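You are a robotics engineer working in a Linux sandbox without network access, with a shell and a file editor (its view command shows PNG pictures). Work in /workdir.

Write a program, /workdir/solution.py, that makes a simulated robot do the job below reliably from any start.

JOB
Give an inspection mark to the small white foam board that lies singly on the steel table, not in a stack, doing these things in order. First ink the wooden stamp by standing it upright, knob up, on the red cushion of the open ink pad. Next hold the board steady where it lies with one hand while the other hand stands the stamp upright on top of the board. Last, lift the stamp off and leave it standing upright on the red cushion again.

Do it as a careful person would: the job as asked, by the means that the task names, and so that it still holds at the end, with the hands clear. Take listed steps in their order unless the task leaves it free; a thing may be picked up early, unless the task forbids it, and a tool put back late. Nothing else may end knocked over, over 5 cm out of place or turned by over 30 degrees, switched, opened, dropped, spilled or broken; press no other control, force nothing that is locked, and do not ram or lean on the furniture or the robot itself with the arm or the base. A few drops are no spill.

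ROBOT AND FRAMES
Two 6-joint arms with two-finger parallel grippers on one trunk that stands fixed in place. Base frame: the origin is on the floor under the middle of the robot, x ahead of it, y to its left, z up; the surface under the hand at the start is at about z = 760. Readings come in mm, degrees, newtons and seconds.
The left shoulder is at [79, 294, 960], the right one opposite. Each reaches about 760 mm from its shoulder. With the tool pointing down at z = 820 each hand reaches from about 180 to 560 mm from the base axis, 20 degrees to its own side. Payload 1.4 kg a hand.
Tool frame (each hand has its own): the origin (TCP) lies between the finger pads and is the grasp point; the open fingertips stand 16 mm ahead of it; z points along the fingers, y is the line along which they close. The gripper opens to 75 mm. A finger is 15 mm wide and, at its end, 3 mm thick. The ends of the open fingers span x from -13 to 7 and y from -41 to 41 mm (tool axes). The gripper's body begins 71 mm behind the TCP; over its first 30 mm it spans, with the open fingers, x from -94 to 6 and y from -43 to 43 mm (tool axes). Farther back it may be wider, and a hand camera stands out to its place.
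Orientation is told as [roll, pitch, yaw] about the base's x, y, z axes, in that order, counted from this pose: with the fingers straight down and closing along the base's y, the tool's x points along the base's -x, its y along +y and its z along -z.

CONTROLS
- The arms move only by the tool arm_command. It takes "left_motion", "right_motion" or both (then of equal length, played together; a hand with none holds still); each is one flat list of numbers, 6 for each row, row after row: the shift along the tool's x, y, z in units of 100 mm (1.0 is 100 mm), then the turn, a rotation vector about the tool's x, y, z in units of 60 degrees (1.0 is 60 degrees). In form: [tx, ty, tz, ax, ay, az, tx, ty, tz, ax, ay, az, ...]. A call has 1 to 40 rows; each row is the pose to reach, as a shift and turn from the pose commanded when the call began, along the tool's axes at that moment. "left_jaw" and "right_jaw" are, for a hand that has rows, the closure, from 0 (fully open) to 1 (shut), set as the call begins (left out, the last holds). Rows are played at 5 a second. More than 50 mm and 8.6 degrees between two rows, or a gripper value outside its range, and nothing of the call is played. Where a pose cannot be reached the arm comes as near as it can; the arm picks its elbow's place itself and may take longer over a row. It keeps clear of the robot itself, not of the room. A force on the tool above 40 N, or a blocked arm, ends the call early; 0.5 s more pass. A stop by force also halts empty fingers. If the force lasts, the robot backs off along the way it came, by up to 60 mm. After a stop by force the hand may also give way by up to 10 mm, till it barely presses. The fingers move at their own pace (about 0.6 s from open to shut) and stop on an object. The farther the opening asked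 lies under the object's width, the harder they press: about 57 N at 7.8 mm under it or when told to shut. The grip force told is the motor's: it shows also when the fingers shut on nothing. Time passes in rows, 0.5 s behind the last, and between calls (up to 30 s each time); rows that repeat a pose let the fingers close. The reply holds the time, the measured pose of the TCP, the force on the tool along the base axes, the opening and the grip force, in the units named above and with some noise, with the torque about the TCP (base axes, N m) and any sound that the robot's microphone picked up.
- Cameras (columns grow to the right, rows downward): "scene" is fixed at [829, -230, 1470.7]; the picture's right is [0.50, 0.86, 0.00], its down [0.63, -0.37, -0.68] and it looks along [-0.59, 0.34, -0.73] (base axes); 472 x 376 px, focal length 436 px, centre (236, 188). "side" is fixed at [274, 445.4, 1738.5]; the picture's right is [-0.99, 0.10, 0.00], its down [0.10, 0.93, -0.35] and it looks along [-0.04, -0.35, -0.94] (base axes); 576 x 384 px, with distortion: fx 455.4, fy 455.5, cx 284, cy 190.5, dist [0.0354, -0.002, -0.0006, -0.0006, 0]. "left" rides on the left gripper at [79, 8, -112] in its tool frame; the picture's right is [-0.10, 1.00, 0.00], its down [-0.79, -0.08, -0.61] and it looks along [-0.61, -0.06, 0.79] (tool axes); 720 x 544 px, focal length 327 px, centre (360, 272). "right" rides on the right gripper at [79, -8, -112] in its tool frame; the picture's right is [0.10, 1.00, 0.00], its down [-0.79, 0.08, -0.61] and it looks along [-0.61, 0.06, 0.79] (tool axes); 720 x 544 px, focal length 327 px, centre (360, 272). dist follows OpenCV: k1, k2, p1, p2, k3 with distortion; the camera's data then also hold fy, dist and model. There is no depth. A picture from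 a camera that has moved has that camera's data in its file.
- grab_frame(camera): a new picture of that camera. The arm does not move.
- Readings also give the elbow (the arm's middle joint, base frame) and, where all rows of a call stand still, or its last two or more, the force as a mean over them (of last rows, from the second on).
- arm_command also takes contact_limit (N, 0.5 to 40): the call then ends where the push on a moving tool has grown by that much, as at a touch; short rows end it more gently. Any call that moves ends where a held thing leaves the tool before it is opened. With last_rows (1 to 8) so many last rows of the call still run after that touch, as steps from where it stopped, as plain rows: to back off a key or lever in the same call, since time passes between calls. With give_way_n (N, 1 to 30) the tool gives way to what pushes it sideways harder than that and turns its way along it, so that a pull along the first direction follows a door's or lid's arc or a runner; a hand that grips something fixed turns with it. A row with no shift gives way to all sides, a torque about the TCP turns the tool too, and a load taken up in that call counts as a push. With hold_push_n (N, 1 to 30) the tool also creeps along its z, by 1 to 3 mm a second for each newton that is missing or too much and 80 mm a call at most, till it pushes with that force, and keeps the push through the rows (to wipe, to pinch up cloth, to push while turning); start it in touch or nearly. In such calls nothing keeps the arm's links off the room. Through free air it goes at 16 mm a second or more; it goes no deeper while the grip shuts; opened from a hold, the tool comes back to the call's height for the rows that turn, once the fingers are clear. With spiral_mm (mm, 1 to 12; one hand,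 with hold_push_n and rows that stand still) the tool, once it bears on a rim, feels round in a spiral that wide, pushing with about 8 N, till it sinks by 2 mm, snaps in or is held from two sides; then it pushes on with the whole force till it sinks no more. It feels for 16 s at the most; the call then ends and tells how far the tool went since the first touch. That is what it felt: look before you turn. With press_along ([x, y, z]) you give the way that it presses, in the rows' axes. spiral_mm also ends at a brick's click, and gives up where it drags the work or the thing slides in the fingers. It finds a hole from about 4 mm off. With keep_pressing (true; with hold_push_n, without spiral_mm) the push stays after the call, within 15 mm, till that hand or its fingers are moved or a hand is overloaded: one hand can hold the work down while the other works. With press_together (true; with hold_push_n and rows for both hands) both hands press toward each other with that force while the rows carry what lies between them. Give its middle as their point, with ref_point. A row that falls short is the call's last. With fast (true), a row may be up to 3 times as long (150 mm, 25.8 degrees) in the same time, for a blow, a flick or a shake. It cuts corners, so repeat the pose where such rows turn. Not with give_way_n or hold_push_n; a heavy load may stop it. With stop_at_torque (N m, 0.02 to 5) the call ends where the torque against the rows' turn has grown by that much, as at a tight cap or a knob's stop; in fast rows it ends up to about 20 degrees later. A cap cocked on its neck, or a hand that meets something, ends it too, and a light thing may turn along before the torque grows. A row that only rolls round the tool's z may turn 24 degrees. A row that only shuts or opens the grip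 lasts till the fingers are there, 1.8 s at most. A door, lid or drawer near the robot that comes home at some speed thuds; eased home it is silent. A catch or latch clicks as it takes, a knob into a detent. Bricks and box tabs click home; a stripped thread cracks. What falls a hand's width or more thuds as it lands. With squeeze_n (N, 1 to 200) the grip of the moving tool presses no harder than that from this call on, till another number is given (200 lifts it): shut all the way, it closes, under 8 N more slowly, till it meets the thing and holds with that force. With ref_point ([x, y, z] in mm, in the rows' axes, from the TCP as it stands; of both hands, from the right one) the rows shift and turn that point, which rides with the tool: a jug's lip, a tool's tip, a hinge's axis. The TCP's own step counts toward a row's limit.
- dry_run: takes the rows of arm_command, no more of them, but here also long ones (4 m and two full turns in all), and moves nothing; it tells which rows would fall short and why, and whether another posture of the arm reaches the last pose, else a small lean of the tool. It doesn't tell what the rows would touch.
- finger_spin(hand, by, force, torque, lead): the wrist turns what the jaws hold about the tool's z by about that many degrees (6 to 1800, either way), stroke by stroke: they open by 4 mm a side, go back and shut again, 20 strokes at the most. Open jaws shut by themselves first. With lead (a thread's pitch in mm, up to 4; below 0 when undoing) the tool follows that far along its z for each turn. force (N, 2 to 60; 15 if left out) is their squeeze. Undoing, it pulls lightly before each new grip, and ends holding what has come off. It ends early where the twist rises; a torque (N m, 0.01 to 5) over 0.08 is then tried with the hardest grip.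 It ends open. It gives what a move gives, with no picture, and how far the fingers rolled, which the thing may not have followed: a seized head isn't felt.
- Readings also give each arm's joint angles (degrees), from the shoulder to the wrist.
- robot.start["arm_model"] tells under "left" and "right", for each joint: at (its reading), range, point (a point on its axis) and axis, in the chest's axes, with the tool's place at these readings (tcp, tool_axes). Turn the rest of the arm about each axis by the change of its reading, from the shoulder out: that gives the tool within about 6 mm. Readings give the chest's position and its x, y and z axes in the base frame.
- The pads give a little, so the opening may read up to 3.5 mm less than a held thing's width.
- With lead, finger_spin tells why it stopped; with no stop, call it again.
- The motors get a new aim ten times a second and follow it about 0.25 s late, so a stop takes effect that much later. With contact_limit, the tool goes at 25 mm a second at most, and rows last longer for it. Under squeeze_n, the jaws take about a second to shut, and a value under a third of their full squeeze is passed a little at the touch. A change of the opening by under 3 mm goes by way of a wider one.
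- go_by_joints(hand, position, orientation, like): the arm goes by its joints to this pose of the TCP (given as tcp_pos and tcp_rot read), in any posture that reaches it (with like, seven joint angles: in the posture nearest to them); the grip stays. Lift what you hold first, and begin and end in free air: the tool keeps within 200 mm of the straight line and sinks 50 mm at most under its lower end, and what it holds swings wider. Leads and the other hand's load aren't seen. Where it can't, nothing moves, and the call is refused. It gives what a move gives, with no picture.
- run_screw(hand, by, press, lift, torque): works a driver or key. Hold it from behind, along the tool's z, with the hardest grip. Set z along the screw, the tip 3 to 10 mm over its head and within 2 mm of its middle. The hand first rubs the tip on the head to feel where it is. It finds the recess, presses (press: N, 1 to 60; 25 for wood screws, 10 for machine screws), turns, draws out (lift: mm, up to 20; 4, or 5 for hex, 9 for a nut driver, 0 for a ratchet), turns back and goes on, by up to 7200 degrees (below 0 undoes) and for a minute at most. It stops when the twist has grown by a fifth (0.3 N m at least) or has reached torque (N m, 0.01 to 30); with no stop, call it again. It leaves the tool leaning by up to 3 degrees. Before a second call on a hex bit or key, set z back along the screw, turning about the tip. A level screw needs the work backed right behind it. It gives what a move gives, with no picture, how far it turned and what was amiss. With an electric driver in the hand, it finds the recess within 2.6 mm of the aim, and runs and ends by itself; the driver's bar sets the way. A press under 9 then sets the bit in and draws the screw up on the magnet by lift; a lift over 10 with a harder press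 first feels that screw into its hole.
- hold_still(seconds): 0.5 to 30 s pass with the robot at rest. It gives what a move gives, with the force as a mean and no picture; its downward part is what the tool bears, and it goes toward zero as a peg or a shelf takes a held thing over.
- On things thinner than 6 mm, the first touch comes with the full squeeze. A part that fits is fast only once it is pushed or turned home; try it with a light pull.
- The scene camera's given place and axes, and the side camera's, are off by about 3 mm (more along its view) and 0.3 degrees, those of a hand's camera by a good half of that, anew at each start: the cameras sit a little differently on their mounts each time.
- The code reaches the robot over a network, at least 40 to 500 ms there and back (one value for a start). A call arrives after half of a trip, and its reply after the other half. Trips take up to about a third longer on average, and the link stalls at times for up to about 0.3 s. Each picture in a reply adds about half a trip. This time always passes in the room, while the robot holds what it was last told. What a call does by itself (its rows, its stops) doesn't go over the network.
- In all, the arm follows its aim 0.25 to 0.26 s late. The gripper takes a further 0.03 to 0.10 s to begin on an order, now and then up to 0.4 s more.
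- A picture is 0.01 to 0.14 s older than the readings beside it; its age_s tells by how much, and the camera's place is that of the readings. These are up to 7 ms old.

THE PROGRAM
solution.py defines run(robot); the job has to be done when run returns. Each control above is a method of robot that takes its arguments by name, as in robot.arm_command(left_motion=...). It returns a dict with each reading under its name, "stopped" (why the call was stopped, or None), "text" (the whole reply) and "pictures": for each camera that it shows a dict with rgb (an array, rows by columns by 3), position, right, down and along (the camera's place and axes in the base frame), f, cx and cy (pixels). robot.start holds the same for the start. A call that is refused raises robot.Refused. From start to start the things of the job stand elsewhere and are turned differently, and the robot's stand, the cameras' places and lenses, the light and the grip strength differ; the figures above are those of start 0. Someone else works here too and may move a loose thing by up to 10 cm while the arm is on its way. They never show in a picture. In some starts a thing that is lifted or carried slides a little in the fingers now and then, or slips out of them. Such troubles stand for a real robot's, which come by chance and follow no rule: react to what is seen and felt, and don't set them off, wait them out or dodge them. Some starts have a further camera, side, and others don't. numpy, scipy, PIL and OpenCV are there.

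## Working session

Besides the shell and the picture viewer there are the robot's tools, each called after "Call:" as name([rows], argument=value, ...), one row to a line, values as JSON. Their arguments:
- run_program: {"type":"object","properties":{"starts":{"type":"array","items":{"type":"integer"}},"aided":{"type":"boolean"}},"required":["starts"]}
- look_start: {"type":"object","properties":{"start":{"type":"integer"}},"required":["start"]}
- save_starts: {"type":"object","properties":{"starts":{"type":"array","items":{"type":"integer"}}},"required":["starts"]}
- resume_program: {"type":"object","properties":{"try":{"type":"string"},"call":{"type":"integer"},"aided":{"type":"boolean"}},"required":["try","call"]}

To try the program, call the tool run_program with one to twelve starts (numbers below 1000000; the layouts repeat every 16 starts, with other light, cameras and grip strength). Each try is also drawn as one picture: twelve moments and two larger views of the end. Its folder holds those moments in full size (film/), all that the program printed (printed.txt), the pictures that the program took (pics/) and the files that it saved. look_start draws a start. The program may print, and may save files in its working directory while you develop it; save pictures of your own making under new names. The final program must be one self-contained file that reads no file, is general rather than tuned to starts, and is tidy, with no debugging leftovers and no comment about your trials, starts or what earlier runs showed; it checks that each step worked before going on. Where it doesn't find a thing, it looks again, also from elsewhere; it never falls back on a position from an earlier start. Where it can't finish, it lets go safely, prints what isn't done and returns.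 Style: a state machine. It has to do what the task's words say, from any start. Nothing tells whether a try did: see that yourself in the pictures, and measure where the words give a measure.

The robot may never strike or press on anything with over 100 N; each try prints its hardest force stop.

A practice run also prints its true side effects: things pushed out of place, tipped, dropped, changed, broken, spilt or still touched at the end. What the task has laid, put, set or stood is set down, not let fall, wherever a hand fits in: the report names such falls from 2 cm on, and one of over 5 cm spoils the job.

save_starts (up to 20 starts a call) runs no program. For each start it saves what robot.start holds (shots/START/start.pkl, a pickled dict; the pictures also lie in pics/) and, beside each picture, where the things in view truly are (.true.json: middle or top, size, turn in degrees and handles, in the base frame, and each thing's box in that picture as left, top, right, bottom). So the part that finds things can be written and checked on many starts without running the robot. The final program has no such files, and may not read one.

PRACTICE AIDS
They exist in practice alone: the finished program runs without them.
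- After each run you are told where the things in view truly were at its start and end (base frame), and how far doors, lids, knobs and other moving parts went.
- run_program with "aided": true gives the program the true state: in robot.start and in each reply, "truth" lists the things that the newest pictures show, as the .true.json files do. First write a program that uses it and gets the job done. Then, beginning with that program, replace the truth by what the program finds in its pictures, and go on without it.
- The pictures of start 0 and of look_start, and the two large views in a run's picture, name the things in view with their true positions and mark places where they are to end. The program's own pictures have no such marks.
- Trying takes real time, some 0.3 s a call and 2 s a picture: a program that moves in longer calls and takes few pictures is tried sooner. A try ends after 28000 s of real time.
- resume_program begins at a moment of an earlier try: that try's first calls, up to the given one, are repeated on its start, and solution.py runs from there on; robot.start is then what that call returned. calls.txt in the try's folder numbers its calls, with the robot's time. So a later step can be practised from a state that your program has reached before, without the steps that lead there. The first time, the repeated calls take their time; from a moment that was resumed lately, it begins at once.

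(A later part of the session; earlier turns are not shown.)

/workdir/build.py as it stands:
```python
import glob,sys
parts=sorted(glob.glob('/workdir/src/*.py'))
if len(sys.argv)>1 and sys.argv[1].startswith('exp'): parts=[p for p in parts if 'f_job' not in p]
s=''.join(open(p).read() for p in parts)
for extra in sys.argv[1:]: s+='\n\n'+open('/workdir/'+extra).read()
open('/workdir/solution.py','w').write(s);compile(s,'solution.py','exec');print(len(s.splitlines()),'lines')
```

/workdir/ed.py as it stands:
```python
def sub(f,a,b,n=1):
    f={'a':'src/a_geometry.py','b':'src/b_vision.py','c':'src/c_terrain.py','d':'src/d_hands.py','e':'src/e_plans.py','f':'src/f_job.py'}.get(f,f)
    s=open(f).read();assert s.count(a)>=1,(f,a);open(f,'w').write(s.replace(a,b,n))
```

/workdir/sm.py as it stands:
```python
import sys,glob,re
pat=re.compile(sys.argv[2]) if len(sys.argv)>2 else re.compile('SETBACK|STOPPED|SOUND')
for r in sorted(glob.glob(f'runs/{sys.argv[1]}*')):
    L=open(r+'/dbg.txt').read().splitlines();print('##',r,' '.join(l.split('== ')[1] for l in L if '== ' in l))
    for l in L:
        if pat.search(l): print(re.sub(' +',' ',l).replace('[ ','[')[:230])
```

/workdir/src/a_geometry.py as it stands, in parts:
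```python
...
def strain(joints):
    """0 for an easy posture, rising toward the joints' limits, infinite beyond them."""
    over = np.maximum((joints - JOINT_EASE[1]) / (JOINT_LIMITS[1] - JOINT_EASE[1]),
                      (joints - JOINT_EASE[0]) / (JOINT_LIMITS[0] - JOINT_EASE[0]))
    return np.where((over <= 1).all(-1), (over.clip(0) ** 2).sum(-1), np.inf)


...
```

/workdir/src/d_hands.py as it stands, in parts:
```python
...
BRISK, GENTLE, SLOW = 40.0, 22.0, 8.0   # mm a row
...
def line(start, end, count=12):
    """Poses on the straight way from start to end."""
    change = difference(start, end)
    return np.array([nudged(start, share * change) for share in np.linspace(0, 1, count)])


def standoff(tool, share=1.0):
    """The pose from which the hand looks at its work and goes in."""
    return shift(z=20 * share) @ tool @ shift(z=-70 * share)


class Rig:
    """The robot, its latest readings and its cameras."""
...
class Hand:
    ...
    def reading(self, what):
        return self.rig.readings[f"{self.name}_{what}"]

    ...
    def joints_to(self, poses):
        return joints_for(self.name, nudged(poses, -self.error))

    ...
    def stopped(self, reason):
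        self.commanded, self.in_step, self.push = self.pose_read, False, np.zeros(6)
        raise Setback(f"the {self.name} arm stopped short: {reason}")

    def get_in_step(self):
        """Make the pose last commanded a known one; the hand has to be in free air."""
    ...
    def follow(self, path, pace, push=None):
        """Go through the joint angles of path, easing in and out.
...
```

Call:
run_program(starts=[9,13,3,5], aided=true)

```text
start 9: the program ran to its end; ended at 178 s after 93 calls; force stops 0; side effects: none; picture: runs/020_start9/film.png
truly, at the start (base frame, mm): inspection stamp middle [269.0, -109.0, 798.0], turned -159.0 degrees; ink pad top [321.0, 32.0, 774.0], turned 26.0 degrees; white foam block middle [536.0, -35.0, 777.0], turned 147.0 degrees; ink pad middle [305.0, 65.0, 768.0], turned 26.0 degrees; count key middle [489.0, -308.0, 797.0], slid to -0.0 (shut 0.0, open 5.0); zero key middle [489.0, -347.0, 797.0], slid to -0.0 (shut 0.0, open 5.0); tally counter middle [505.0, -325.0, 783.0], turned -90.0 degrees; second hooked bottom flap middle [530.0, 356.0, 773.0], turned to 2.5 degrees (shut 90.0, open 0.0); second hooked bottom flap middle [543.0, 358.0, 789.0], turned to 3.7 degrees (shut 90.0, open 0.0); second hooked bottom flap middle [541.0, 360.0, 786.0], turned to 3.5 degrees (shut 90.0, open 0.0); second hooked bottom flap middle [532.0, 358.0, 770.0], turned to 2.2 degrees (shut 90.0, open 0.0); second hooked bottom flap middle [540.0, 362.0, 783.0], turned to 2.7 degrees (shut 90.0, open 0.0); second hooked bottom flap middle [539.0, 363.0, 779.0], turned to 2.5 degrees (shut 90.0, open 0.0); second hooked bottom flap middle [534.0, 360.0, 767.0], turned to 2.0 degrees (shut 90.0, open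 0.0); second hooked bottom flap middle [538.0, 365.0, 776.0], turned to 2.3 degrees (shut 90.0, open 0.0); second hooked bottom flap middle [559.0, 357.0, 791.0], turned to 2.5 degrees (shut 90.0, open 0.0)
truly, at the end (base frame, mm): inspection stamp middle [321.0, 32.0, 812.0], turned -152.0 degrees; ink pad top [323.0, 31.0, 774.0], turned 27.0 degrees; white foam block middle [537.0, -35.0, 777.0], turned 148.0 degrees; zero key middle [489.0, -347.0, 797.0], slid to -0.0 (shut 0.0, open 5.0); count key middle [489.0, -308.0, 797.0], slid to -0.0 (shut 0.0, open 5.0); tally counter middle [505.0, -325.0, 783.0], turned -90.0 degrees; bottom tongue flap middle [539.0, 380.0, 791.0], turned to -3.5 degrees (shut 90.0, open 0.0); bottom tongue flap middle [528.0, 378.0, 775.0], turned to -2.6 degrees (shut 90.0, open 0.0); second hooked bottom flap middle [543.0, 358.0, 789.0], turned to 3.7 degrees (shut 90.0, open 0.0); second hooked bottom flap middle [530.0, 356.0, 773.0], turned to 2.5 degrees (shut 90.0, open 0.0); second hooked bottom flap middle [541.0, 360.0, 786.0], turned to 3.5 degrees (shut 90.0, open 0.0); second hooked bottom flap middle [540.0, 362.0, 783.0], turned to 2.7 degrees (shut 90.0, open 0.0); bottom tongue flap middle [552.0, 378.0, 794.0], turned to -3.7 degrees (shut 90.0, open 0.0); second hooked bottom flap middle [538.0, 365.0, 776.0], turned to 2.3 degrees (shut 90.0, open 0.0); bottom tongue flap middle [562.0, 381.0, 797.0], turned to -3.7 degrees (shut 90.0, open 0.0); bottom tongue flap middle [565.0, 374.0, 800.0], turned to -3.5 degrees (shut 90.0, open 0.0)
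truly, parts that move: count key slides from 0 (shut) to 5 (open) mm: -0 at the start, -0 to -0 on the way, -0 at the end; zero key slides from 0 (shut) to 5 (open) mm: -0 at the start, -0 to -0 on the way, -0 at the end; second hooked bottom flap turns from 90 (shut) to 0 (open) degrees: 2.5 at the start, 2.5 to 2.5 on the way, 2.5 at the end; second hooked bottom flap turns from 90 (shut) to 0 (open) degrees: 3.7 at the start, 3.7 to 3.7 on the way, 3.7 at the end; second hooked bottom flap turns from 90 (shut) to 0 (open) degrees: 3.5 at the start, 3.5 to 3.5 on the way, 3.5 at the end; second hooked bottom flap turns from 90 (shut) to 0 (open) degrees: 2.2 at the start, 2.2 to 2.2 on the way, 2.2 at the end; second hooked bottom flap turns from 90 (shut) to 0 (open) degrees: 2.7 at the start, 2.7 to 2.7 on the way, 2.7 at the end; second hooked bottom flap turns from 90 (shut) to 0 (open) degrees: 2.5 at the start, 2.5 to 2.5 on the way, 2.5 at the end
Could not ink the stamp on the cushion: the left arm stopped short: injected.
The board is marked, and the stamp stands on its cushion.

start 13: the program ran to its end; ended at 151 s after 90 calls; force stops 0; side effects: none; picture: runs/020_start13/film.png
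truly, at the start (base frame, mm): inspection stamp middle [395.0, -15.0, 798.0], turned -92.0 degrees; ink pad top [414.0, 201.0, 774.0], turned -96.0 degrees; white foam block middle [550.0, -4.0, 777.0], turned 140.0 degrees; ink pad middle [450.0, 197.0, 768.0], turned -96.0 degrees; count key middle [489.0, -258.0, 797.0], slid to -0.0 (shut 0.0, open 5.0); zero key middle [489.0, -297.0, 797.0], slid to -0.0 (shut 0.0, open 5.0); tally counter middle [505.0, -275.0, 783.0], turned -90.0 degrees; second hooked bottom flap middle [530.0, 406.0, 773.0], turned to 2.5 degrees (shut 90.0, open 0.0); second hooked bottom flap middle [543.0, 408.0, 789.0], turned to 3.7 degrees (shut 90.0, open 0.0); second hooked bottom flap middle [541.0, 410.0, 786.0], turned to 3.5 degrees (shut 90.0, open 0.0); second hooked bottom flap middle [532.0, 408.0, 770.0], turned to 2.2 degrees (shut 90.0, open 0.0); second hooked bottom flap middle [540.0, 412.0, 783.0], turned to 2.7 degrees (shut 90.0, open 0.0); second hooked bottom flap middle [539.0, 413.0, 779.0], turned to 2.5 degrees (shut 90.0, open 0.0); second hooked bottom flap middle [559.0, 407.0, 791.0], turned to 2.5 degrees (shut 90.0, open 0.0); second hooked bottom flap middle [534.0, 410.0, 767.0], turned to 2.0 degrees (shut 90.0, open 0.0); second hooked bottom flap middle [538.0, 415.0, 776.0], turned to 2.3 degrees (shut 90.0, open 0.0)
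truly, at the end (base frame, mm): inspection stamp middle [418.0, 199.0, 812.0], turned -96.0 degrees; ink pad top [418.0, 199.0, 774.0], turned -96.0 degrees; white foam block middle [551.0, -4.0, 777.0], turned 140.0 degrees; zero key middle [489.0, -297.0, 797.0], slid to -0.0 (shut 0.0, open 5.0); count key middle [489.0, -258.0, 797.0], slid to -0.0 (shut 0.0, open 5.0); bottom tongue flap middle [539.0, 430.0, 791.0], turned to -3.5 degrees (shut 90.0, open 0.0); bottom tongue flap middle [528.0, 428.0, 775.0], turned to -2.6 degrees (shut 90.0, open 0.0); second hooked bottom flap middle [530.0, 406.0, 773.0], turned to 2.5 degrees (shut 90.0, open 0.0); second hooked bottom flap middle [543.0, 408.0, 789.0], turned to 3.7 degrees (shut 90.0, open 0.0); check scale tare button middle [496.0, -511.0, 779.0], slid to -0.0 (shut 0.0, open 2.0); bottom tongue flap middle [552.0, 428.0, 794.0], turned to -3.7 degrees (shut 90.0, open 0.0); ink pad middle [454.0, 196.0, 768.0], turned -96.0 degrees; tally counter middle [505.0, -275.0, 783.0], turned -90.0 degrees; second hooked bottom flap middle [559.0, 407.0, 791.0], turned to 2.5 degrees (shut 90.0, open 0.0); bottom tongue flap middle [565.0, 424.0, 800.0], turned to -3.5 degrees (shut 90.0, open 0.0); second hooked bottom flap middle [573.0, 403.0, 798.0], turned to 3.6 degrees (shut 90.0, open 0.0)
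truly, parts that move: count key slides from 0 (shut) to 5 (open) mm: -0 at the start, -0 to -0 on the way, -0 at the end; zero key slides from 0 (shut) to 5 (open) mm: -0 at the start, -0 to -0 on the way, -0 at the end; second hooked bottom flap turns from 90 (shut) to 0 (open) degrees: 2.5 at the start, 2.5 to 2.5 on the way, 2.5 at the end; second hooked bottom flap turns from 90 (shut) to 0 (open) degrees: 3.7 at the start, 3.7 to 3.7 on the way, 3.7 at the end; second hooked bottom flap turns from 90 (shut) to 0 (open) degrees: 3.5 at the start, 3.5 to 3.5 on the way, 3.5 at the end; second hooked bottom flap turns from 90 (shut) to 0 (open) degrees: 2.2 at the start, 2.2 to 2.2 on the way, 2.2 at the end; second hooked bottom flap turns from 90 (shut) to 0 (open) degrees: 2.7 at the start, 2.7 to 2.7 on the way, 2.7 at the end; second hooked bottom flap turns from 90 (shut) to 0 (open) degrees: 2.5 at the start, 2.5 to 2.5 on the way, 2.5 at the end
Could not ink the stamp on the cushion: the left arm stopped short: injected.
The board is marked, and the stamp stands on its cushion.

start 3: the program ran to its end; ended at 383 s after 185 calls; force stops 0; side effects: none; picture: runs/020_start3/film.png
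truly, at the start (base frame, mm): inspection stamp middle [332.0, 33.0, 798.0], turned 33.0 degrees; ink pad top [289.0, 178.0, 774.0], turned -1.0 degrees; white foam block middle [555.0, -12.0, 777.0], turned -15.0 degrees; count key middle [489.0, -208.0, 797.0], slid to -0.0 (shut 0.0, open 5.0); ink pad middle [290.0, 214.0, 768.0], turned -1.0 degrees; zero key middle [489.0, -247.0, 797.0], slid to -0.0 (shut 0.0, open 5.0); tally counter middle [505.0, -225.0, 783.0], turned -90.0 degrees; check scale tare button middle [496.0, -461.0, 779.0], slid to -0.0 (shut 0.0, open 2.0); check scale middle [585.0, -410.0, 769.0], turned -93.0 degrees
truly, at the end (base frame, mm): inspection stamp middle [294.0, 178.0, 812.0], turned 0.0 degrees; ink pad top [295.0, 178.0, 774.0], turned 0.0 degrees; white foam block middle [553.0, -12.0, 777.0], turned -15.0 degrees; ink pad middle [295.0, 214.0, 768.0], turned 0.0 degrees; second hooked bottom flap middle [530.0, 456.0, 773.0], turned to 2.5 degrees (shut 90.0, open 0.0); bottom tongue flap middle [539.0, 480.0, 791.0], turned to -3.5 degrees (shut 90.0, open 0.0); second hooked bottom flap middle [543.0, 458.0, 789.0], turned to 3.7 degrees (shut 90.0, open 0.0); bottom tongue flap middle [528.0, 478.0, 775.0], turned to -2.6 degrees (shut 90.0, open 0.0); zero key middle [489.0, -247.0, 797.0], slid to -0.0 (shut 0.0, open 5.0); bottom tongue flap middle [552.0, 478.0, 794.0], turned to -3.7 degrees (shut 90.0, open 0.0); check scale tare button middle [496.0, -461.0, 779.0], slid to -0.0 (shut 0.0, open 2.0); second hooked bottom flap middle [559.0, 457.0, 791.0], turned to 2.5 degrees (shut 90.0, open 0.0); bottom tongue flap middle [565.0, 474.0, 800.0], turned to -3.5 degrees (shut 90.0, open 0.0); bottom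 tongue flap middle [562.0, 481.0, 797.0], turned to -3.7 degrees (shut 90.0, open 0.0); second hooked bottom flap middle [573.0, 453.0, 798.0], turned to 3.6 degrees (shut 90.0, open 0.0); count key middle [489.0, -208.0, 797.0], slid to -0.0 (shut 0.0, open 5.0)
truly, parts that move: count key slides from 0 (shut) to 5 (open) mm: -0 at the start, -0 to -0 on the way, -0 at the end; zero key slides from 0 (shut) to 5 (open) mm: -0 at the start, -0 to -0 on the way, -0 at the end; check scale tare button slides from 0 (shut) to 2 (open) mm: -0 at the start, -0 to -0 on the way, -0 at the end; second hooked bottom flap turns from 90 (shut) to 0 (open) degrees: 2.5 at the start, 2.5 to 2.5 on the way, 2.5 at the end; second hooked bottom flap turns from 90 (shut) to 0 (open) degrees: 3.7 at the start, 3.7 to 3.7 on the way, 3.7 at the end; bottom tongue flap turns from 90 (shut) to 0 (open) degrees: -3.5 at the start, -3.5 to -3.5 on the way, -3.5 at the end; second hooked bottom flap turns from 90 (shut) to 0 (open) degrees: 3.5 at the start, 3.5 to 3.5 on the way, 3.5 at the end; bottom tongue flap turns from 90 (shut) to 0 (open) degrees: -3.8 at the start, -3.8 to -3.8 on the way, -3.8 at the end
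Could not ink the stamp on the cushion: the left arm stopped short: injected.
The board is marked, and the stamp stands on its cushion.

start 5: the program ran to its end; ended at 62 s after 32 calls; force stops 0; side effects: stamp tipped; picture: runs/020_start5/film.png
truly, at the start (base frame, mm): inspection stamp middle [327.0, -67.0, 798.0], turned 104.0 degrees; ink pad top [283.0, 274.0, 774.0], turned -100.0 degrees; white foam block middle [475.0, -54.0, 777.0], turned 41.0 degrees; ink pad middle [319.0, 268.0, 768.0], turned -100.0 degrees; count key middle [439.0, -258.0, 797.0], slid to -0.0 (shut 0.0, open 5.0); zero key middle [439.0, -297.0, 797.0], slid to -0.0 (shut 0.0, open 5.0); tally counter middle [455.0, -275.0, 783.0], turned -90.0 degrees; second hooked bottom flap middle [493.0, 408.0, 789.0], turned to 3.7 degrees (shut 90.0, open 0.0); second hooked bottom flap middle [480.0, 406.0, 773.0], turned to 2.5 degrees (shut 90.0, open 0.0); second hooked bottom flap middle [491.0, 410.0, 786.0], turned to 3.5 degrees (shut 90.0, open 0.0); second hooked bottom flap middle [490.0, 412.0, 783.0], turned to 2.7 degrees (shut 90.0, open 0.0); second hooked bottom flap middle [482.0, 408.0, 770.0], turned to 2.2 degrees (shut 90.0, open 0.0); second hooked bottom flap middle [509.0, 407.0, 791.0], turned to 2.5 degrees (shut 90.0, open 0.0); second hooked bottom flap middle [489.0, 413.0, 779.0], turned to 2.5 degrees (shut 90.0, open 0.0); second hooked bottom flap middle [523.0, 403.0, 798.0], turned to 3.6 degrees (shut 90.0, open 0.0); second hooked bottom flap middle [488.0, 415.0, 776.0], turned to 2.3 degrees (shut 90.0, open 0.0)
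truly, at the end (base frame, mm): inspection stamp middle [219.0, 182.0, 776.0], turned 47.0 degrees; ink pad top [283.0, 274.0, 774.0], turned -100.0 degrees; white foam block middle [475.0, -54.0, 777.0], turned 41.0 degrees; ink pad middle [319.0, 268.0, 768.0], turned -100.0 degrees; zero key middle [439.0, -297.0, 797.0], slid to -0.0 (shut 0.0, open 5.0); count key middle [439.0, -258.0, 797.0], slid to -0.0 (shut 0.0, open 5.0); check scale tare button middle [446.0, -511.0, 779.0], slid to -0.0 (shut 0.0, open 2.0); tally counter middle [455.0, -275.0, 783.0], turned -90.0 degrees; check scale middle [535.0, -460.0, 769.0], turned -93.0 degrees; second hooked bottom flap middle [480.0, 406.0, 773.0], turned to 2.5 degrees (shut 90.0, open 0.0); gold label sticker middle [445.0, -595.0, 760.0], turned -90.0 degrees; second hooked bottom flap middle [493.0, 408.0, 789.0], turned to 3.7 degrees (shut 90.0, open 0.0); second hooked bottom flap middle [509.0, 407.0, 791.0], turned to 2.5 degrees (shut 90.0, open 0.0); second hooked bottom flap middle [523.0, 403.0, 798.0], turned to 3.6 degrees (shut 90.0, open 0.0); bottom tongue flap middle [478.0, 428.0, 775.0], turned to -2.6 degrees (shut 90.0, open 0.0); bottom tongue flap middle [489.0, 430.0, 791.0], turned to -3.5 degrees (shut 90.0, open 0.0)
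truly, parts that move: count key slides from 0 (shut) to 5 (open) mm: -0 at the start, -0 to -0 on the way, -0 at the end; zero key slides from 0 (shut) to 5 (open) mm: -0 at the start, -0 to -0 on the way, -0 at the end; second hooked bottom flap turns from 90 (shut) to 0 (open) degrees: 3.7 at the start, 3.7 to 3.7 on the way, 3.7 at the end; second hooked bottom flap turns from 90 (shut) to 0 (open) degrees: 2.5 at the start, 2.5 to 2.5 on the way, 2.5 at the end; second hooked bottom flap turns from 90 (shut) to 0 (open) degrees: 3.5 at the start, 3.5 to 3.5 on the way, 3.5 at the end; second hooked bottom flap turns from 90 (shut) to 0 (open) degrees: 2.7 at the start, 2.7 to 2.7 on the way, 2.7 at the end; second hooked bottom flap turns from 90 (shut) to 0 (open) degrees: 2.2 at the start, 2.2 to 2.2 on the way, 2.2 at the end; second hooked bottom flap turns from 90 (shut) to 0 (open) degrees: 2.5 at the start, 2.5 to 2.5 on the way, 2.5 at the end
Could not ink the stamp on the cushion: the left arm stopped short: injected.
Could not clear the hands and look over the table: the left arm stopped short: it is far from its aim.
Could not clear the hands and look over the table: the left arm stopped short: it is far from its aim.
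Could not clear the hands and look over the table: the left arm stopped short: it is far from its aim.
Could not clear the hands and look over the table: the left arm stopped short: it is far from its aim.
Could not clear the hands and look over the table: the left arm stopped short: it is far from its aim.
Could not clear the hands and look over the table: the left arm stopped short: it is far from its aim.
Could not clear the hands and look over the table: the left arm stopped short: it is far from its aim.
Could not clear the hands and look over the table: the left arm stopped short: it is far from its aim.
Could not clear the hands and look over the table: the left arm stopped short: it is far from its aim.
Could not clear the hands and look over the table: the left arm stopped short: it is far from its aim.
Could not clear the hands and look over the table: the left arm stopped short: it is far from its aim.
Could not clear the hands and look over the table: the left arm stopped short: it is far from its aim.
Not done: ink the stamp on the cushion; stand the stamp on the held board; leave the stamp on the cushion.
```

```bash
cd /workdir && python sm.py 020 'SETBACK|STOPPED|SOUND|INJECT|no tilt' | cut -c1-200 | head -24; grep -B8 -A8 INJECT runs/020_start5/dbg.txt | cut -c1-1000 | sed 's/  */ /g'; sed -n 18,34p runs/020_start5/calls.txt | cut -c1-200
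```

```text
## runs/020_start13 survey fetch ink recover survey fetch ink hold mark put_back survey
[15 t 25] no tilt
[18 t 34] INJECTED DROP
[18 t 34] !! SETBACK ink the left arm stopped short: injected
## runs/020_start3 survey fetch ink recover survey fetch stop_over fetch stop_over fetch stop_over fetch stop_over fetch stop_over fetch ink hold mark put_back survey
[20 t 39] INJECTED DROP
[20 t 39] !! SETBACK ink the left arm stopped short: injected
## runs/020_start5 survey fetch ink recover survey recover survey recover survey recover survey recover survey recover survey recover survey recover survey recover survey recover survey recover survey
[19 t 47] INJECTED DROP
[19 t 47] !! SETBACK ink the left arm stopped short: injected
[20 t 49] !! SETBACK survey the left arm stopped short: it is far from its aim
[21 t 50] !! SETBACK survey the left arm stopped short: it is far from its aim
[22 t 51] !! SETBACK survey the left arm stopped short: it is far from its aim
[23 t 52] !! SETBACK survey the left arm stopped short: it is far from its aim
[24 t 53] !! SETBACK survey the left arm stopped short: it is far from its aim
[25 t 54] !! SETBACK survey the left arm stopped short: it is far from its aim
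[26 t 55] !! SETBACK survey the left arm stopped short: it is far from its aim
[27 t 56] !! SETBACK survey the left arm stopped short: it is far from its aim
[28 t 57] !! SETBACK survey the left arm stopped short: it is far from its aim
[29 t 58] !! SETBACK survey the left arm stopped short: it is far from its aim
[30 t 60] !! SETBACK survey the left arm stopped short: it is far from its aim
[31 t 61] !! SETBACK survey the left arm stopped short: it is far from its aim
## runs/020_start9 survey fetch ink recover survey fetch ink hold mark put_back survey
[16 t 29] no tilt
[ 12 t 27] l set_opening 0 27.1 34.0
[ 13 t 29] l glide [-0.9 1.7 -4.8 0.6 0.5 -0.1] lag [ 0.1 -1.2 -0.4 0.1 -0.0 0.1] F [-1.4, 2.0, -2.5]
[ 14 t 29] held (14, 'left') q0.84 [328.6 -66.8 775.7] yaw 104 lean 1.1 d [-0.6 0.1 0.6 0.4 -0.0 0.1] | true [326.0, -65.0, 813.0] yaw 104.0 tilt 1 foot 774.0
[ 14 t 29] == ink
[ 16 t 38] l glide [ 2.0 -0.6 -1.4 0.0 -0.6 -0.1] lag [ 0.2 0.6 -0.3 0.7 -0.5 0.5] F [-4.0, -0.5, 0.8]
[ 17 t 41] l set_opening 70 69.6 0.1
[ 18 t 43] l glide [-0.1 0.4 -0.2 -0.1 -0.0 -0.1] lag [ 0.1 -0.8 -0.5 0.5 -0.3 0.2] F [0.0, 0.9, -1.5]
[ 19 t 47] l set_opening 0 0.1 26.6
[ 19 t 47] INJECTED DROP
[ 19 t 47] !! SETBACK ink the left arm stopped short: injected
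[ 19 t 47] == recover
[ 19 t 47] == survey
[ 20 t 49] !! SETBACK survey the left arm stopped short: it is far from its aim
[ 20 t 49] == recover
[ 20 t 49] == survey
[ 21 t 50] !! SETBACK survey the left arm stopped short: it is far from its aim
[ 21 t 50] == recover
18 42.9 s arm_command
19 47.1 s arm_command
20 48.6 s arm_command
21 49.7 s arm_command
22 50.8 s arm_command
23 51.9 s arm_command
24 52.9 s arm_command
25 54.0 s arm_command
26 55.2 s arm_command
27 56.3 s arm_command
28 57.4 s arm_command
29 58.5 s arm_command
30 59.7 s arm_command
31 60.8 s arm_command
32 61.9 s arm_command
```

View /workdir/runs/020_start5/film.png

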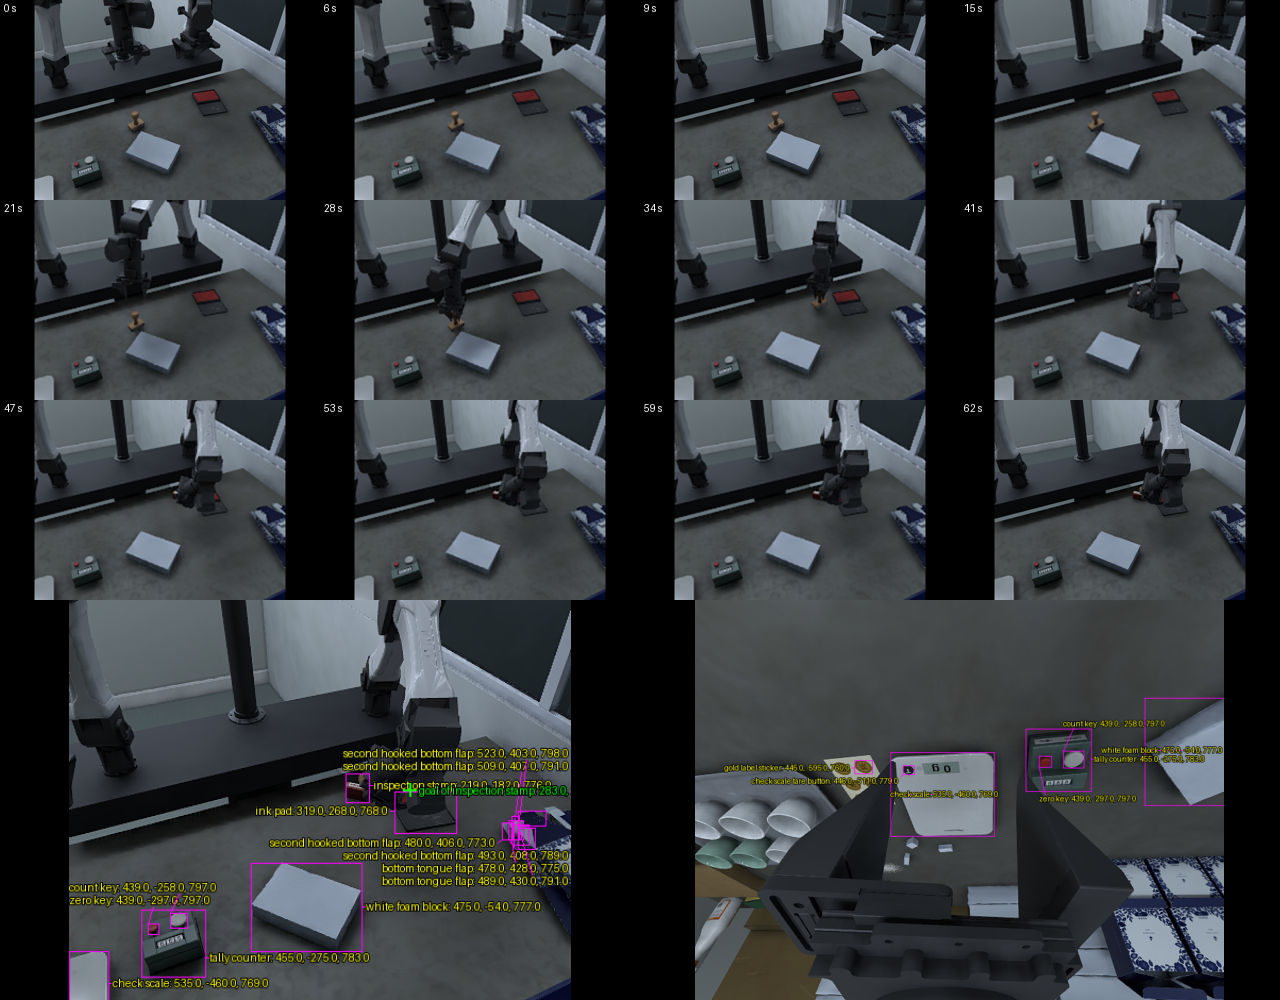

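```bash
cd /workdir && grep -A170 INJECT runs/020_start3/dbg.txt | grep -E 'stamp q|held|==|opening 0|touch|travel' | cut -c1-220 | sed 's/  */ /g' | head -70; cat > exp_bo.py <<'E'
np.set_printoptions(precision=1,suppress=True,linewidth=200)
def run(robot):
    robot.start['pictures']={c:robot.grab_frame(camera=c)['pictures'][c] for c in ('left','right','scene')}
    rig=Rig(robot);h=rig.hands[0]
    print(h.joints,h.reading('joint angles'))
    path=h.joints_to(line(h.pose,standoff(h.pose))[1:]);print(path[[0,5,-1]],strain(path))
    h.get_in_step()
    try: h.follow(path,GENTLE)
    except Setback as e: print(e)
    print(rig.readings['text'][:700]);print(h.joints)
E
python build.py exp_bo.py
```

```text
[ 20 t 39] == recover
[ 20 t 39] == survey
[ 23 t 47] l travel [-0.8 -1.7 -0.9 -0.0 0.5 -0.3] q [ 18.0 0.0 104.0 68.0 6.0 1.0]
[ 25 t 47] find (24, 'scene') stamp q0.50 [ 279.1 46.9 771.9] yaw 120 lean 33.3 err 1.3s | true [293.0, 59.0, 776.0] yaw 69.0 tilt 91 foot 759.0
[ 25 t 47] find (25, 'side') stamp q0.86 [ 331.3 44.2 775.8] yaw -112 lean 89.3 err 1.5s | true [293.0, 59.0, 776.0] yaw 69.0 tilt 91 foot 759.0
[ 25 t 47] == fetch
[ 27 t 68] r travel [-0.1 -0.1 1.4 0.1 0.2 -0.1] q [ 53.0 34.0 82.0 50.0 5.0 -15.0]
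[ 28 t 68] find (28, 'right') stamp q0.95 [ 331.5 50.6 774.9] yaw -110 lean 93.0 err [-0.1 -3.6 0.5 -4.6 0.3 -3.1] 0.7s | true [293.0, 59.0, 776.0] yaw 69.0 tilt 91 foot 759.0
[ 30 t 71] find (30, 'right') stamp q0.89 [ 329.2 54.6 777.7] yaw -110 lean 93.1 err [ 1.1 -5.8 -1.1 -4.8 0.2 -3.1] 1.9s | true [293.0, 59.0, 776.0] yaw 69.0 tilt 91 foot 759.0
[ 33 t 78] r set_opening 0 19.2 39.5
[ 35 t 80] held (35, 'right') q0.91 [ 327.2 53.2 796.7] yaw -110 lean 93.0 d [-0.7 0.2 1.8 -1.3 0.4 0.2] | true [291.0, 58.0, 793.0] yaw 69.0 tilt 90 foot 777.0
[ 35 t 80] == stop_over
[ 37 t 84] held (37, 'right') q0.91 [ 345.7 -123.6 796.6] yaw -150 lean 90.1 d [-0.2 -0.2 -0.3 0.4 0.0 0.1] | true [321.0, -89.0, 800.0] yaw 30.0 tilt 86 foot 780.0
[ 40 t 89] r touch_down [ 0.9 0.9 -0.8 0.1 -0.2 0.1] F [0.4, -1.5, 6.7]
[ 41 t 89] held (41, 'right') q0.91 [ 345.4 -122.3 775.4] yaw -150 lean 89.9 d [ 0.1 0.1 0.3 0.5 -0.6 -0.0] | true [322.0, -90.0, 780.0] yaw 29.0 tilt 86 foot 760.0
[ 44 t 93] held (44, 'right') q0.88 [ 344.9 -121.6 776.6] yaw -149 lean 96.0 d [-1.0 0.9 0.2 -4.9 -3.6 1.3] | true [321.0, -88.0, 776.0] yaw 31.0 tilt 91 foot 759.0
[ 44 t 93] == fetch
[ 46 t 107] r travel [-0.6 0.4 -0.4 0.2 -0.2 -0.0] q [ 38.0 18.0 105.0 52.0 -2.0 3.0]
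[ 47 t 107] find (47, 'right') stamp q0.96 [ 345.6 -123.7 775.4] yaw -148 lean 94.8 err [ 0.8 -4.6 -1.4 -3.2 0.4 -2.9] 0.7s | true [321.0, -88.0, 776.0] yaw 31.0 tilt 91 foot 759.0
[ 49 t 110] find (49, 'right') stamp q0.88 [ 344.7 -122.2 773.4] yaw -148 lean 93.6 err [ 1.3 -5.5 -0.3 -3.6 0.1 -3.3] 1.3s | true [321.0, -88.0, 776.0] yaw 31.0 tilt 91 foot 759.0
[ 51 t 116] r set_opening 0 19.2 39.0
[ 53 t 117] held (53, 'right') q0.89 [ 346.1 -123.1 794.4] yaw -148 lean 93.5 d [ 1.7 -0.7 1.4 -0.3 0.5 0.1] | true [321.0, -90.0, 795.0] yaw 31.0 tilt 90 foot 779.0
[ 53 t 117] == stop_over
[ 55 t 119] held (55, 'right') q0.89 [ 344.2 -124.0 795.5] yaw -150 lean 89.3 d [-0.0 0.2 -0.1 1.0 -0.6 0.2] | true [321.0, -90.0, 800.0] yaw 30.0 tilt 87 foot 781.0
[ 57 t 123] r touch_down [ 0.3 0.5 -2.2 -0.1 -0.1 0.1] F [0.0, -0.7, 4.0]
[ 58 t 123] held (58, 'right') q0.90 [ 344.4 -123.1 774.4] yaw -150 lean 90.7 d [-0.2 -0.3 0.5 -0.8 0.3 -0.3] | true [322.0, -90.0, 779.0] yaw 29.0 tilt 87 foot 760.0
[ 61 t 127] held (61, 'right') q0.82 [ 344.9 -121.3 771.9] yaw -148 lean 92.5 d [ 0.3 2.2 -3.1 1.6 -6.1 1.9] | true [322.0, -89.0, 776.0] yaw 30.0 tilt 91 foot 759.0
[ 61 t 127] == fetch
[ 63 t 139] r travel [-0.6 -0.4 -1.4 -0.1 0.3 0.2] q [ 35.0 23.0 99.0 51.0 1.0 0.0]
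[ 64 t 139] find (64, 'right') stamp q0.96 [ 346.4 -122.9 776.6] yaw -149 lean 92.4 err [ 0.4 -4.6 3.5 -2.2 0.8 -2.9] 0.7s | true [322.0, -89.0, 776.0] yaw 30.0 tilt 91 foot 759.0
[ 66 t 142] find (66, 'right') stamp q0.91 [ 344.8 -122.6 776.0] yaw -149 lean 91.8 err [ 1.4 -4.8 3.9 -2.3 0.5 -2.6] 0.8s | true [322.0, -89.0, 776.0] yaw 30.0 tilt 91 foot 759.0
[ 68 t 148] r set_opening 0 19.5 39.2
[ 70 t 150] held (70, 'right') q0.92 [ 343.6 -125.0 795.7] yaw -149 lean 91.4 d [-0.5 -1.1 1.4 0.9 -1.0 -0.2] | true [322.0, -91.0, 793.0] yaw 30.0 tilt 89 foot 777.0
[ 70 t 150] == stop_over
[ 72 t 151] held (72, 'right') q0.91 [ 345.0 -123.4 795.8] yaw -150 lean 90.5 d [-0.2 -0.4 0.6 -0.3 0.3 0.0] | true [323.0, -89.0, 794.0] yaw 29.0 tilt 88 foot 777.0
[ 75 t 156] r touch_down [-0.1 0.5 1.5 0.2 -0.2 0.1] F [-2.7, -1.3, 5.0]
[ 76 t 156] held (76, 'right') q0.92 [ 344.4 -122.8 777.8] yaw -150 lean 90.0 d [ 0.2 -0.0 0.4 -0.4 0.5 0.3] | true [322.0, -90.0, 778.0] yaw 29.0 tilt 88 foot 760.0
[ 79 t 160] held (79, 'right') q0.88 [ 344.1 -121.5 775.3] yaw -149 lean 91.4 d [ 0.1 1.8 -3.3 -2.3 1.4 0.8] | true [322.0, -89.0, 776.0] yaw 29.0 tilt 91 foot 759.0
[ 79 t 160] == fetch
[ 81 t 174] r travel [ 1.6 0.8 1.5 -0.1 -0.1 0.1] q [ 35.0 25.0 97.0 60.0 0.0 1.0]
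[ 82 t 174] find (82, 'right') stamp q0.96 [ 344.5 -122.1 776.8] yaw -149 lean 92.0 err [ 1.1 -4.4 4.1 -1.8 1.0 -2.5] 0.6s | true [322.0, -89.0, 776.0] yaw 29.0 tilt 91 foot 759.0
[ 84 t 177] find (84, 'right') stamp q0.84 [ 344.2 -121.5 776.7] yaw -149 lean 91.3 err [ 1.3 -4.8 4.2 -2.0 1.1 -2.6] 1.9s | true [322.0, -89.0, 776.0] yaw 29.0 tilt 91 foot 759.0
[ 86 t 184] r set_opening 0 19.5 39.3
[ 88 t 185] held (88, 'right') q0.88 [ 345.1 -121.8 798.1] yaw -150 lean 91.2 d [ 1.0 -0.6 1.6 0.4 -0.2 -0.6] | true [322.0, -90.0, 795.0] yaw 29.0 tilt 90 foot 779.0
[ 88 t 185] == stop_over
[ 90 t 187] held (90, 'right') q0.89 [ 344.6 -123.1 793.9] yaw -150 lean 89.2 d [-0.1 0.2 -0.7 1.5 -1.0 0.4] | true [322.0, -90.0, 794.0] yaw 29.0 tilt 89 foot 776.0
[ 92 t 190] r touch_down [-0.3 -0.0 0.5 0.1 -0.3 0.0] F [-1.7, -1.4, 6.2]
[ 93 t 190] held (93, 'right') q0.89 [ 343.8 -123.3 778.1] yaw -150 lean 90.6 d [-0.3 0.0 1.5 -1.7 1.8 -0.4] | true [323.0, -92.0, 777.0] yaw 28.0 tilt 89 foot 760.0
[ 96 t 194] held (96, 'right') q0.85 [ 345.0 -121.9 776.3] yaw -150 lean 90.6 d [ 1.3 1.7 -2.8 3.0 -5.4 0.6] | true [324.0, -91.0, 776.0] yaw 28.0 tilt 91 foot 759.0
[ 96 t 194] == fetch
[ 98 t 207] r travel [ 0.2 0.3 0.9 -0.0 -0.2 -0.0] q [ 34.0 24.0 97.0 53.0 0.0 2.0]
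[ 99 t 207] find (99, 'right') stamp q0.96 [ 346.3 -123.4 776.3] yaw -150 lean 90.7 err [ 0.6 -3.9 3.8 -0.7 1.7 -2.2] 0.6s | true [324.0, -91.0, 776.0] yaw 28.0 tilt 91 foot 759.0
[101 t 211] find (101, 'right') stamp q0.92 [ 345.0 -123.7 776.5] yaw -150 lean 90.3 err [ 1.3 -3.8 3.7 -0.6 1.6 -2.2] 0.8s | true [324.0, -91.0, 776.0] yaw 28.0 tilt 91 foot 759.0
[102 t 215] r set_opening 0 19.0 39.2
[104 t 217] held (104, 'right') q0.91 [ 345.2 -126.2 796.7] yaw -151 lean 90.2 d [-0.3 -1.7 0.9 0.1 -0.1 -0.7] | true [325.0, -92.0, 794.0] yaw 27.0 tilt 90 foot 778.0
[104 t 217] == stop_over
[106 t 218] held (106, 'right') q0.91 [ 345.0 -123.3 795.6] yaw -150 lean 90.2 d [ 0.4 0.4 0.2 -0.3 0.1 0.0] | true [324.0, -92.0, 793.0] yaw 28.0 tilt 90 foot 777.0
[109 t 223] r touch_down [-1.2 -0.6 0.6 -0.0 0.3 -0.0] F [-2.0, -0.9, 5.5]
[110 t 223] held (110, 'right') q0.92 [ 342.1 -124.2 777.1] yaw -150 lean 89.8 d [-0.8 -0.2 0.4 0.1 -0.0 0.2] | true [321.0, -92.0, 776.0] yaw 28.0 tilt 90 foot 760.0
[113 t 227] held (113, 'right') q0.90 [ 342.3 -123.4 776.2] yaw -150 lean 89.9 d [ 0.4 1.5 -1.9 -1.0 1.4 0.3] | true [321.0, -92.0, 776.0] yaw 28.0 tilt 91 foot 759.0
[113 t 227] == fetch
[115 t 246] r travel [ 0.4 1.0 1.4 0.3 0.1 -0.2] q [ 68.0 49.0 79.0 76.0 -29.0 -48.0]
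[116 t 246] find (116, 'right') stamp q0.95 [ 339.1 -120.1 777.8] yaw -149 lean 91.4 err [ 3.1 -5.6 2.5 -1.3 0.5 -1.6] 0.8s | true [321.0, -92.0, 776.0] yaw 28.0 tilt 91 foot 759.0
[118 t 249] find (118, 'right') stamp q0.95 [ 339.9 -120.0 778.0] yaw -150 lean 92.5 err [ 2.7 -5.7 2.4 -1.2 0.6 -1.6] 0.7s | true [321.0, -92.0, 776.0] yaw 28.0 tilt 91 foot 759.0
[120 t 254] r set_opening 0 28.5 39.3
[122 t 256] held (122, 'right') q0.92 [ 338.7 -120.7 796.8] yaw -152 lean 92.6 d [-0.9 0.2 0.1 -0.0 0.0 -2.3] | true [322.0, -93.0, 794.0] yaw 26.0 tilt 91 foot 777.0
[122 t 256] == ink
[124 t 263] held (124, 'right') q0.86 [ 287.1 173.1 789.9] yaw 179 lean 1.3 d [-0.3 0.1 1.2 -0.2 0.1 0.3] | true [289.0, 163.0, 817.0] yaw -2.0 tilt 4 foot 777.0
[128 t 269] r touch_down [ 0.9 2.3 -1.8 0.5 -0.1 -0.0] F [-0.1, -0.1, 3.8]
[129 t 269] held (129, 'right') q0.85 [ 286.8 185.1 772.7] yaw 179 lean 0.3 d [ 0.3 -0.0 0.1 -0.8 0.1 0.2] | true [289.0, 178.0, 813.0] yaw -1.0 tilt 2 foot 774.0
1225 lines
```

Call:
resume_program(try="020_start5", call=19)

```text
start 5: the program ran to its end; ended at 51 s after 5 calls; force stops 0; side effects: none; picture: runs/021_start5/film.png
truly, at the start (base frame, mm): inspection stamp middle [327.0, -67.0, 798.0], turned 104.0 degrees; ink pad top [283.0, 274.0, 774.0], turned -100.0 degrees; white foam block middle [475.0, -54.0, 777.0], turned 41.0 degrees; ink pad middle [319.0, 268.0, 768.0], turned -100.0 degrees; count key middle [439.0, -258.0, 797.0], slid to -0.0 (shut 0.0, open 5.0); zero key middle [439.0, -297.0, 797.0], slid to -0.0 (shut 0.0, open 5.0); tally counter middle [455.0, -275.0, 783.0], turned -90.0 degrees; second hooked bottom flap middle [493.0, 408.0, 789.0], turned to 3.7 degrees (shut 90.0, open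 0.0); second hooked bottom flap middle [480.0, 406.0, 773.0], turned to 2.5 degrees (shut 90.0, open 0.0); second hooked bottom flap middle [491.0, 410.0, 786.0], turned to 3.5 degrees (shut 90.0, open 0.0); second hooked bottom flap middle [490.0, 412.0, 783.0], turned to 2.7 degrees (shut 90.0, open 0.0); second hooked bottom flap middle [482.0, 408.0, 770.0], turned to 2.2 degrees (shut 90.0, open 0.0); second hooked bottom flap middle [509.0, 407.0, 791.0], turned to 2.5 degrees (shut 90.0, open 0.0); second hooked bottom flap middle [489.0, 413.0, 779.0], turned to 2.5 degrees (shut 90.0, open 0.0); second hooked bottom flap middle [523.0, 403.0, 798.0], turned to 3.6 degrees (shut 90.0, open 0.0); second hooked bottom flap middle [488.0, 415.0, 776.0], turned to 2.3 degrees (shut 90.0, open 0.0)
truly, at the end (base frame, mm): inspection stamp middle [259.0, 140.0, 798.0], turned 53.0 degrees; ink pad top [283.0, 274.0, 774.0], turned -100.0 degrees; white foam block middle [475.0, -54.0, 777.0], turned 41.0 degrees; ink pad middle [319.0, 268.0, 768.0], turned -100.0 degrees; zero key middle [439.0, -297.0, 797.0], slid to -0.0 (shut 0.0, open 5.0); count key middle [439.0, -258.0, 797.0], slid to -0.0 (shut 0.0, open 5.0); check scale tare button middle [446.0, -511.0, 779.0], slid to -0.0 (shut 0.0, open 2.0); tally counter middle [455.0, -275.0, 783.0], turned -90.0 degrees; check scale middle [535.0, -460.0, 769.0], turned -93.0 degrees; gold label sticker middle [445.0, -595.0, 760.0], turned -90.0 degrees; second hooked bottom flap middle [480.0, 406.0, 773.0], turned to 2.5 degrees (shut 90.0, open 0.0); second hooked bottom flap middle [493.0, 408.0, 789.0], turned to 3.7 degrees (shut 90.0, open 0.0); second hooked bottom flap middle [509.0, 407.0, 791.0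], turned to 2.5 degrees (shut 90.0, open 0.0); gold label sticker middle [485.0, -595.0, 760.0], turned -90.0 degrees; second hooked bottom flap middle [523.0, 403.0, 798.0], turned to 3.6 degrees (shut 90.0, open 0.0); bottom tongue flap middle [478.0, 428.0, 775.0], turned to -2.6 degrees (shut 90.0, open 0.0)
truly, parts that move: count key slides from 0 (shut) to 5 (open) mm: -0 at the start, -0 to -0 on the way, -0 at the end; zero key slides from 0 (shut) to 5 (open) mm: -0 at the start, -0 to -0 on the way, -0 at the end; second hooked bottom flap turns from 90 (shut) to 0 (open) degrees: 3.7 at the start, 3.7 to 3.7 on the way, 3.7 at the end; second hooked bottom flap turns from 90 (shut) to 0 (open) degrees: 2.5 at the start, 2.5 to 2.5 on the way, 2.5 at the end; second hooked bottom flap turns from 90 (shut) to 0 (open) degrees: 3.5 at the start, 3.5 to 3.5 on the way, 3.5 at the end; second hooked bottom flap turns from 90 (shut) to 0 (open) degrees: 2.7 at the start, 2.7 to 2.7 on the way, 2.7 at the end; second hooked bottom flap turns from 90 (shut) to 0 (open) degrees: 2.2 at the start, 2.2 to 2.2 on the way, 2.2 at the end; second hooked bottom flap turns from 90 (shut) to 0 (open) degrees: 2.5 at the start, 2.5 to 2.5 on the way, 2.5 at the end
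[-23.3  45.8  81.4  83.9 -27.   17.3] [23.3, 45.9, 0.0, 81.4, 83.9, 63.0, -17.3]
[[-22.9  45.9  79.6  85.7 -26.8  17.7]
 [-20.9  47.2  69.4  95.4 -25.7  19.5]
 [-19.1  50.6  55.9 106.4 -24.8  21.2]] [inf inf inf inf inf inf inf inf inf inf inf]
the left arm stopped short: it is far from its aim
time: 50.5
left_tcp_pos: [305.7, 131.0, 882.0]
left_tcp_rot: [-34.6, 22.0, -39.7]
left_ft_force: [-2.4, -0.5, -0.6]
left_wrist_torque: [-0.03, -0.04, 0.07]
left_grip_width: 0.1
left_finger_force: 30.2
left_joint angles: [22.4, 45.9, 0.0, 78.3, 87.0, 63.2, -18.0]
left_elbow: [252.9, 221.9, 1143.9]
left hand out of reach, approached as far as the arm can: row 3 (row 3: joint 4 at its end (1 is at the shoulder); short by 18.0 mm and 0.0 degrees)
right_tcp_pos: [298.3, -389.9, 982.8]
right_tcp_rot: [0.0, -7.5, -15.1]
right_ft_force: [-0.3, -0.4, 0.7]
right_wrist_torque: [-0.01, 0.07, -0.1]
right_grip_width: 75.1
right_finger_force: 0.0
right_joint angles: [-20.3, -1.2, 0.0, 104.3, 69.4, 89.3, -5
[-22.4  45.9  78.3  87.1 -26.8  18. ]
```

```bash
cd /workdir && rm -rf src_bak_020 && cp -r src src_bak_020 && python - <<'E'
from ed import sub
# joint limits when backing off; rows that fall short
sub('d','''            if not np.isfinite(path).all():
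                path = self.joints - np''','''            if not np.isfinite(strain(path)).all():
                path = self.joints - np''')
sub('d','''                self.stopped(self.rig.readings["stopped"])
''','''                self.stopped(self.rig.readings["stopped"])
            if f"{self.name} hand out of reach" in self.rig.readings["text"]:
                self.stopped("a row was out of reach")
''')
E
grep -l "out of reach" -r runs --include=*.txt | head; grep -n "rest_like\|settled\|FALLEN\|LEANING\|EITHER_WAY" src/*.py
```

```text
runs/021_start5/printed.txt
src/b_vision.py:57:FALLEN = [shift(z=16) @ turn("x", 90), shift(z=29.5) @ turn("y", 106)]
src/b_vision.py:58:LEANING = [shift(z=12) @ turn("x", 35), shift(z=15) @ turn("x", 60),
src/b_vision.py:410:        guesses = as_known + rough_poses(view, name, error, things, FALLEN + LEANING)
src/b_vision.py:419:        expected = Sighting(settled(level[0] if level else known), error, 0.0)
src/b_vision.py:432:                in_this_view[name] = settled(sightings[name][-1].pose)
src/b_vision.py:487:def settled(pose):
src/e_plans.py:47:EITHER_WAY = turn("z", np.array([0, 180]))
src/e_plans.py:118:def rest_like(stamp):
src/e_plans.py:120:    rests = [UPRIGHT] + [rest @ way for rest in FALLEN for way in EITHER_WAY]
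src/e_plans.py:153:    stamp, cushion = things["stamp"], things["pad"] @ EITHER_WAY
src/e_plans.py:162:        relay = best_relay(hands, stamp, rest_like(stamp), upright_spots, terrain)
src/f_job.py:159:            self.things[name] = settled(best.pose)
src/f_job.py:180:        self.things[name], hand.error = settled(sighting.pose), sighting.error
src/f_job.py:271:        self.things["stamp"] = settled(shift(z=goal[2, 3] - sighting.pose[2, 3]) @ sighting.pose)
src/f_job.py:294:        goals = free_spots(terrain, rest_like(hand.stamp))
```

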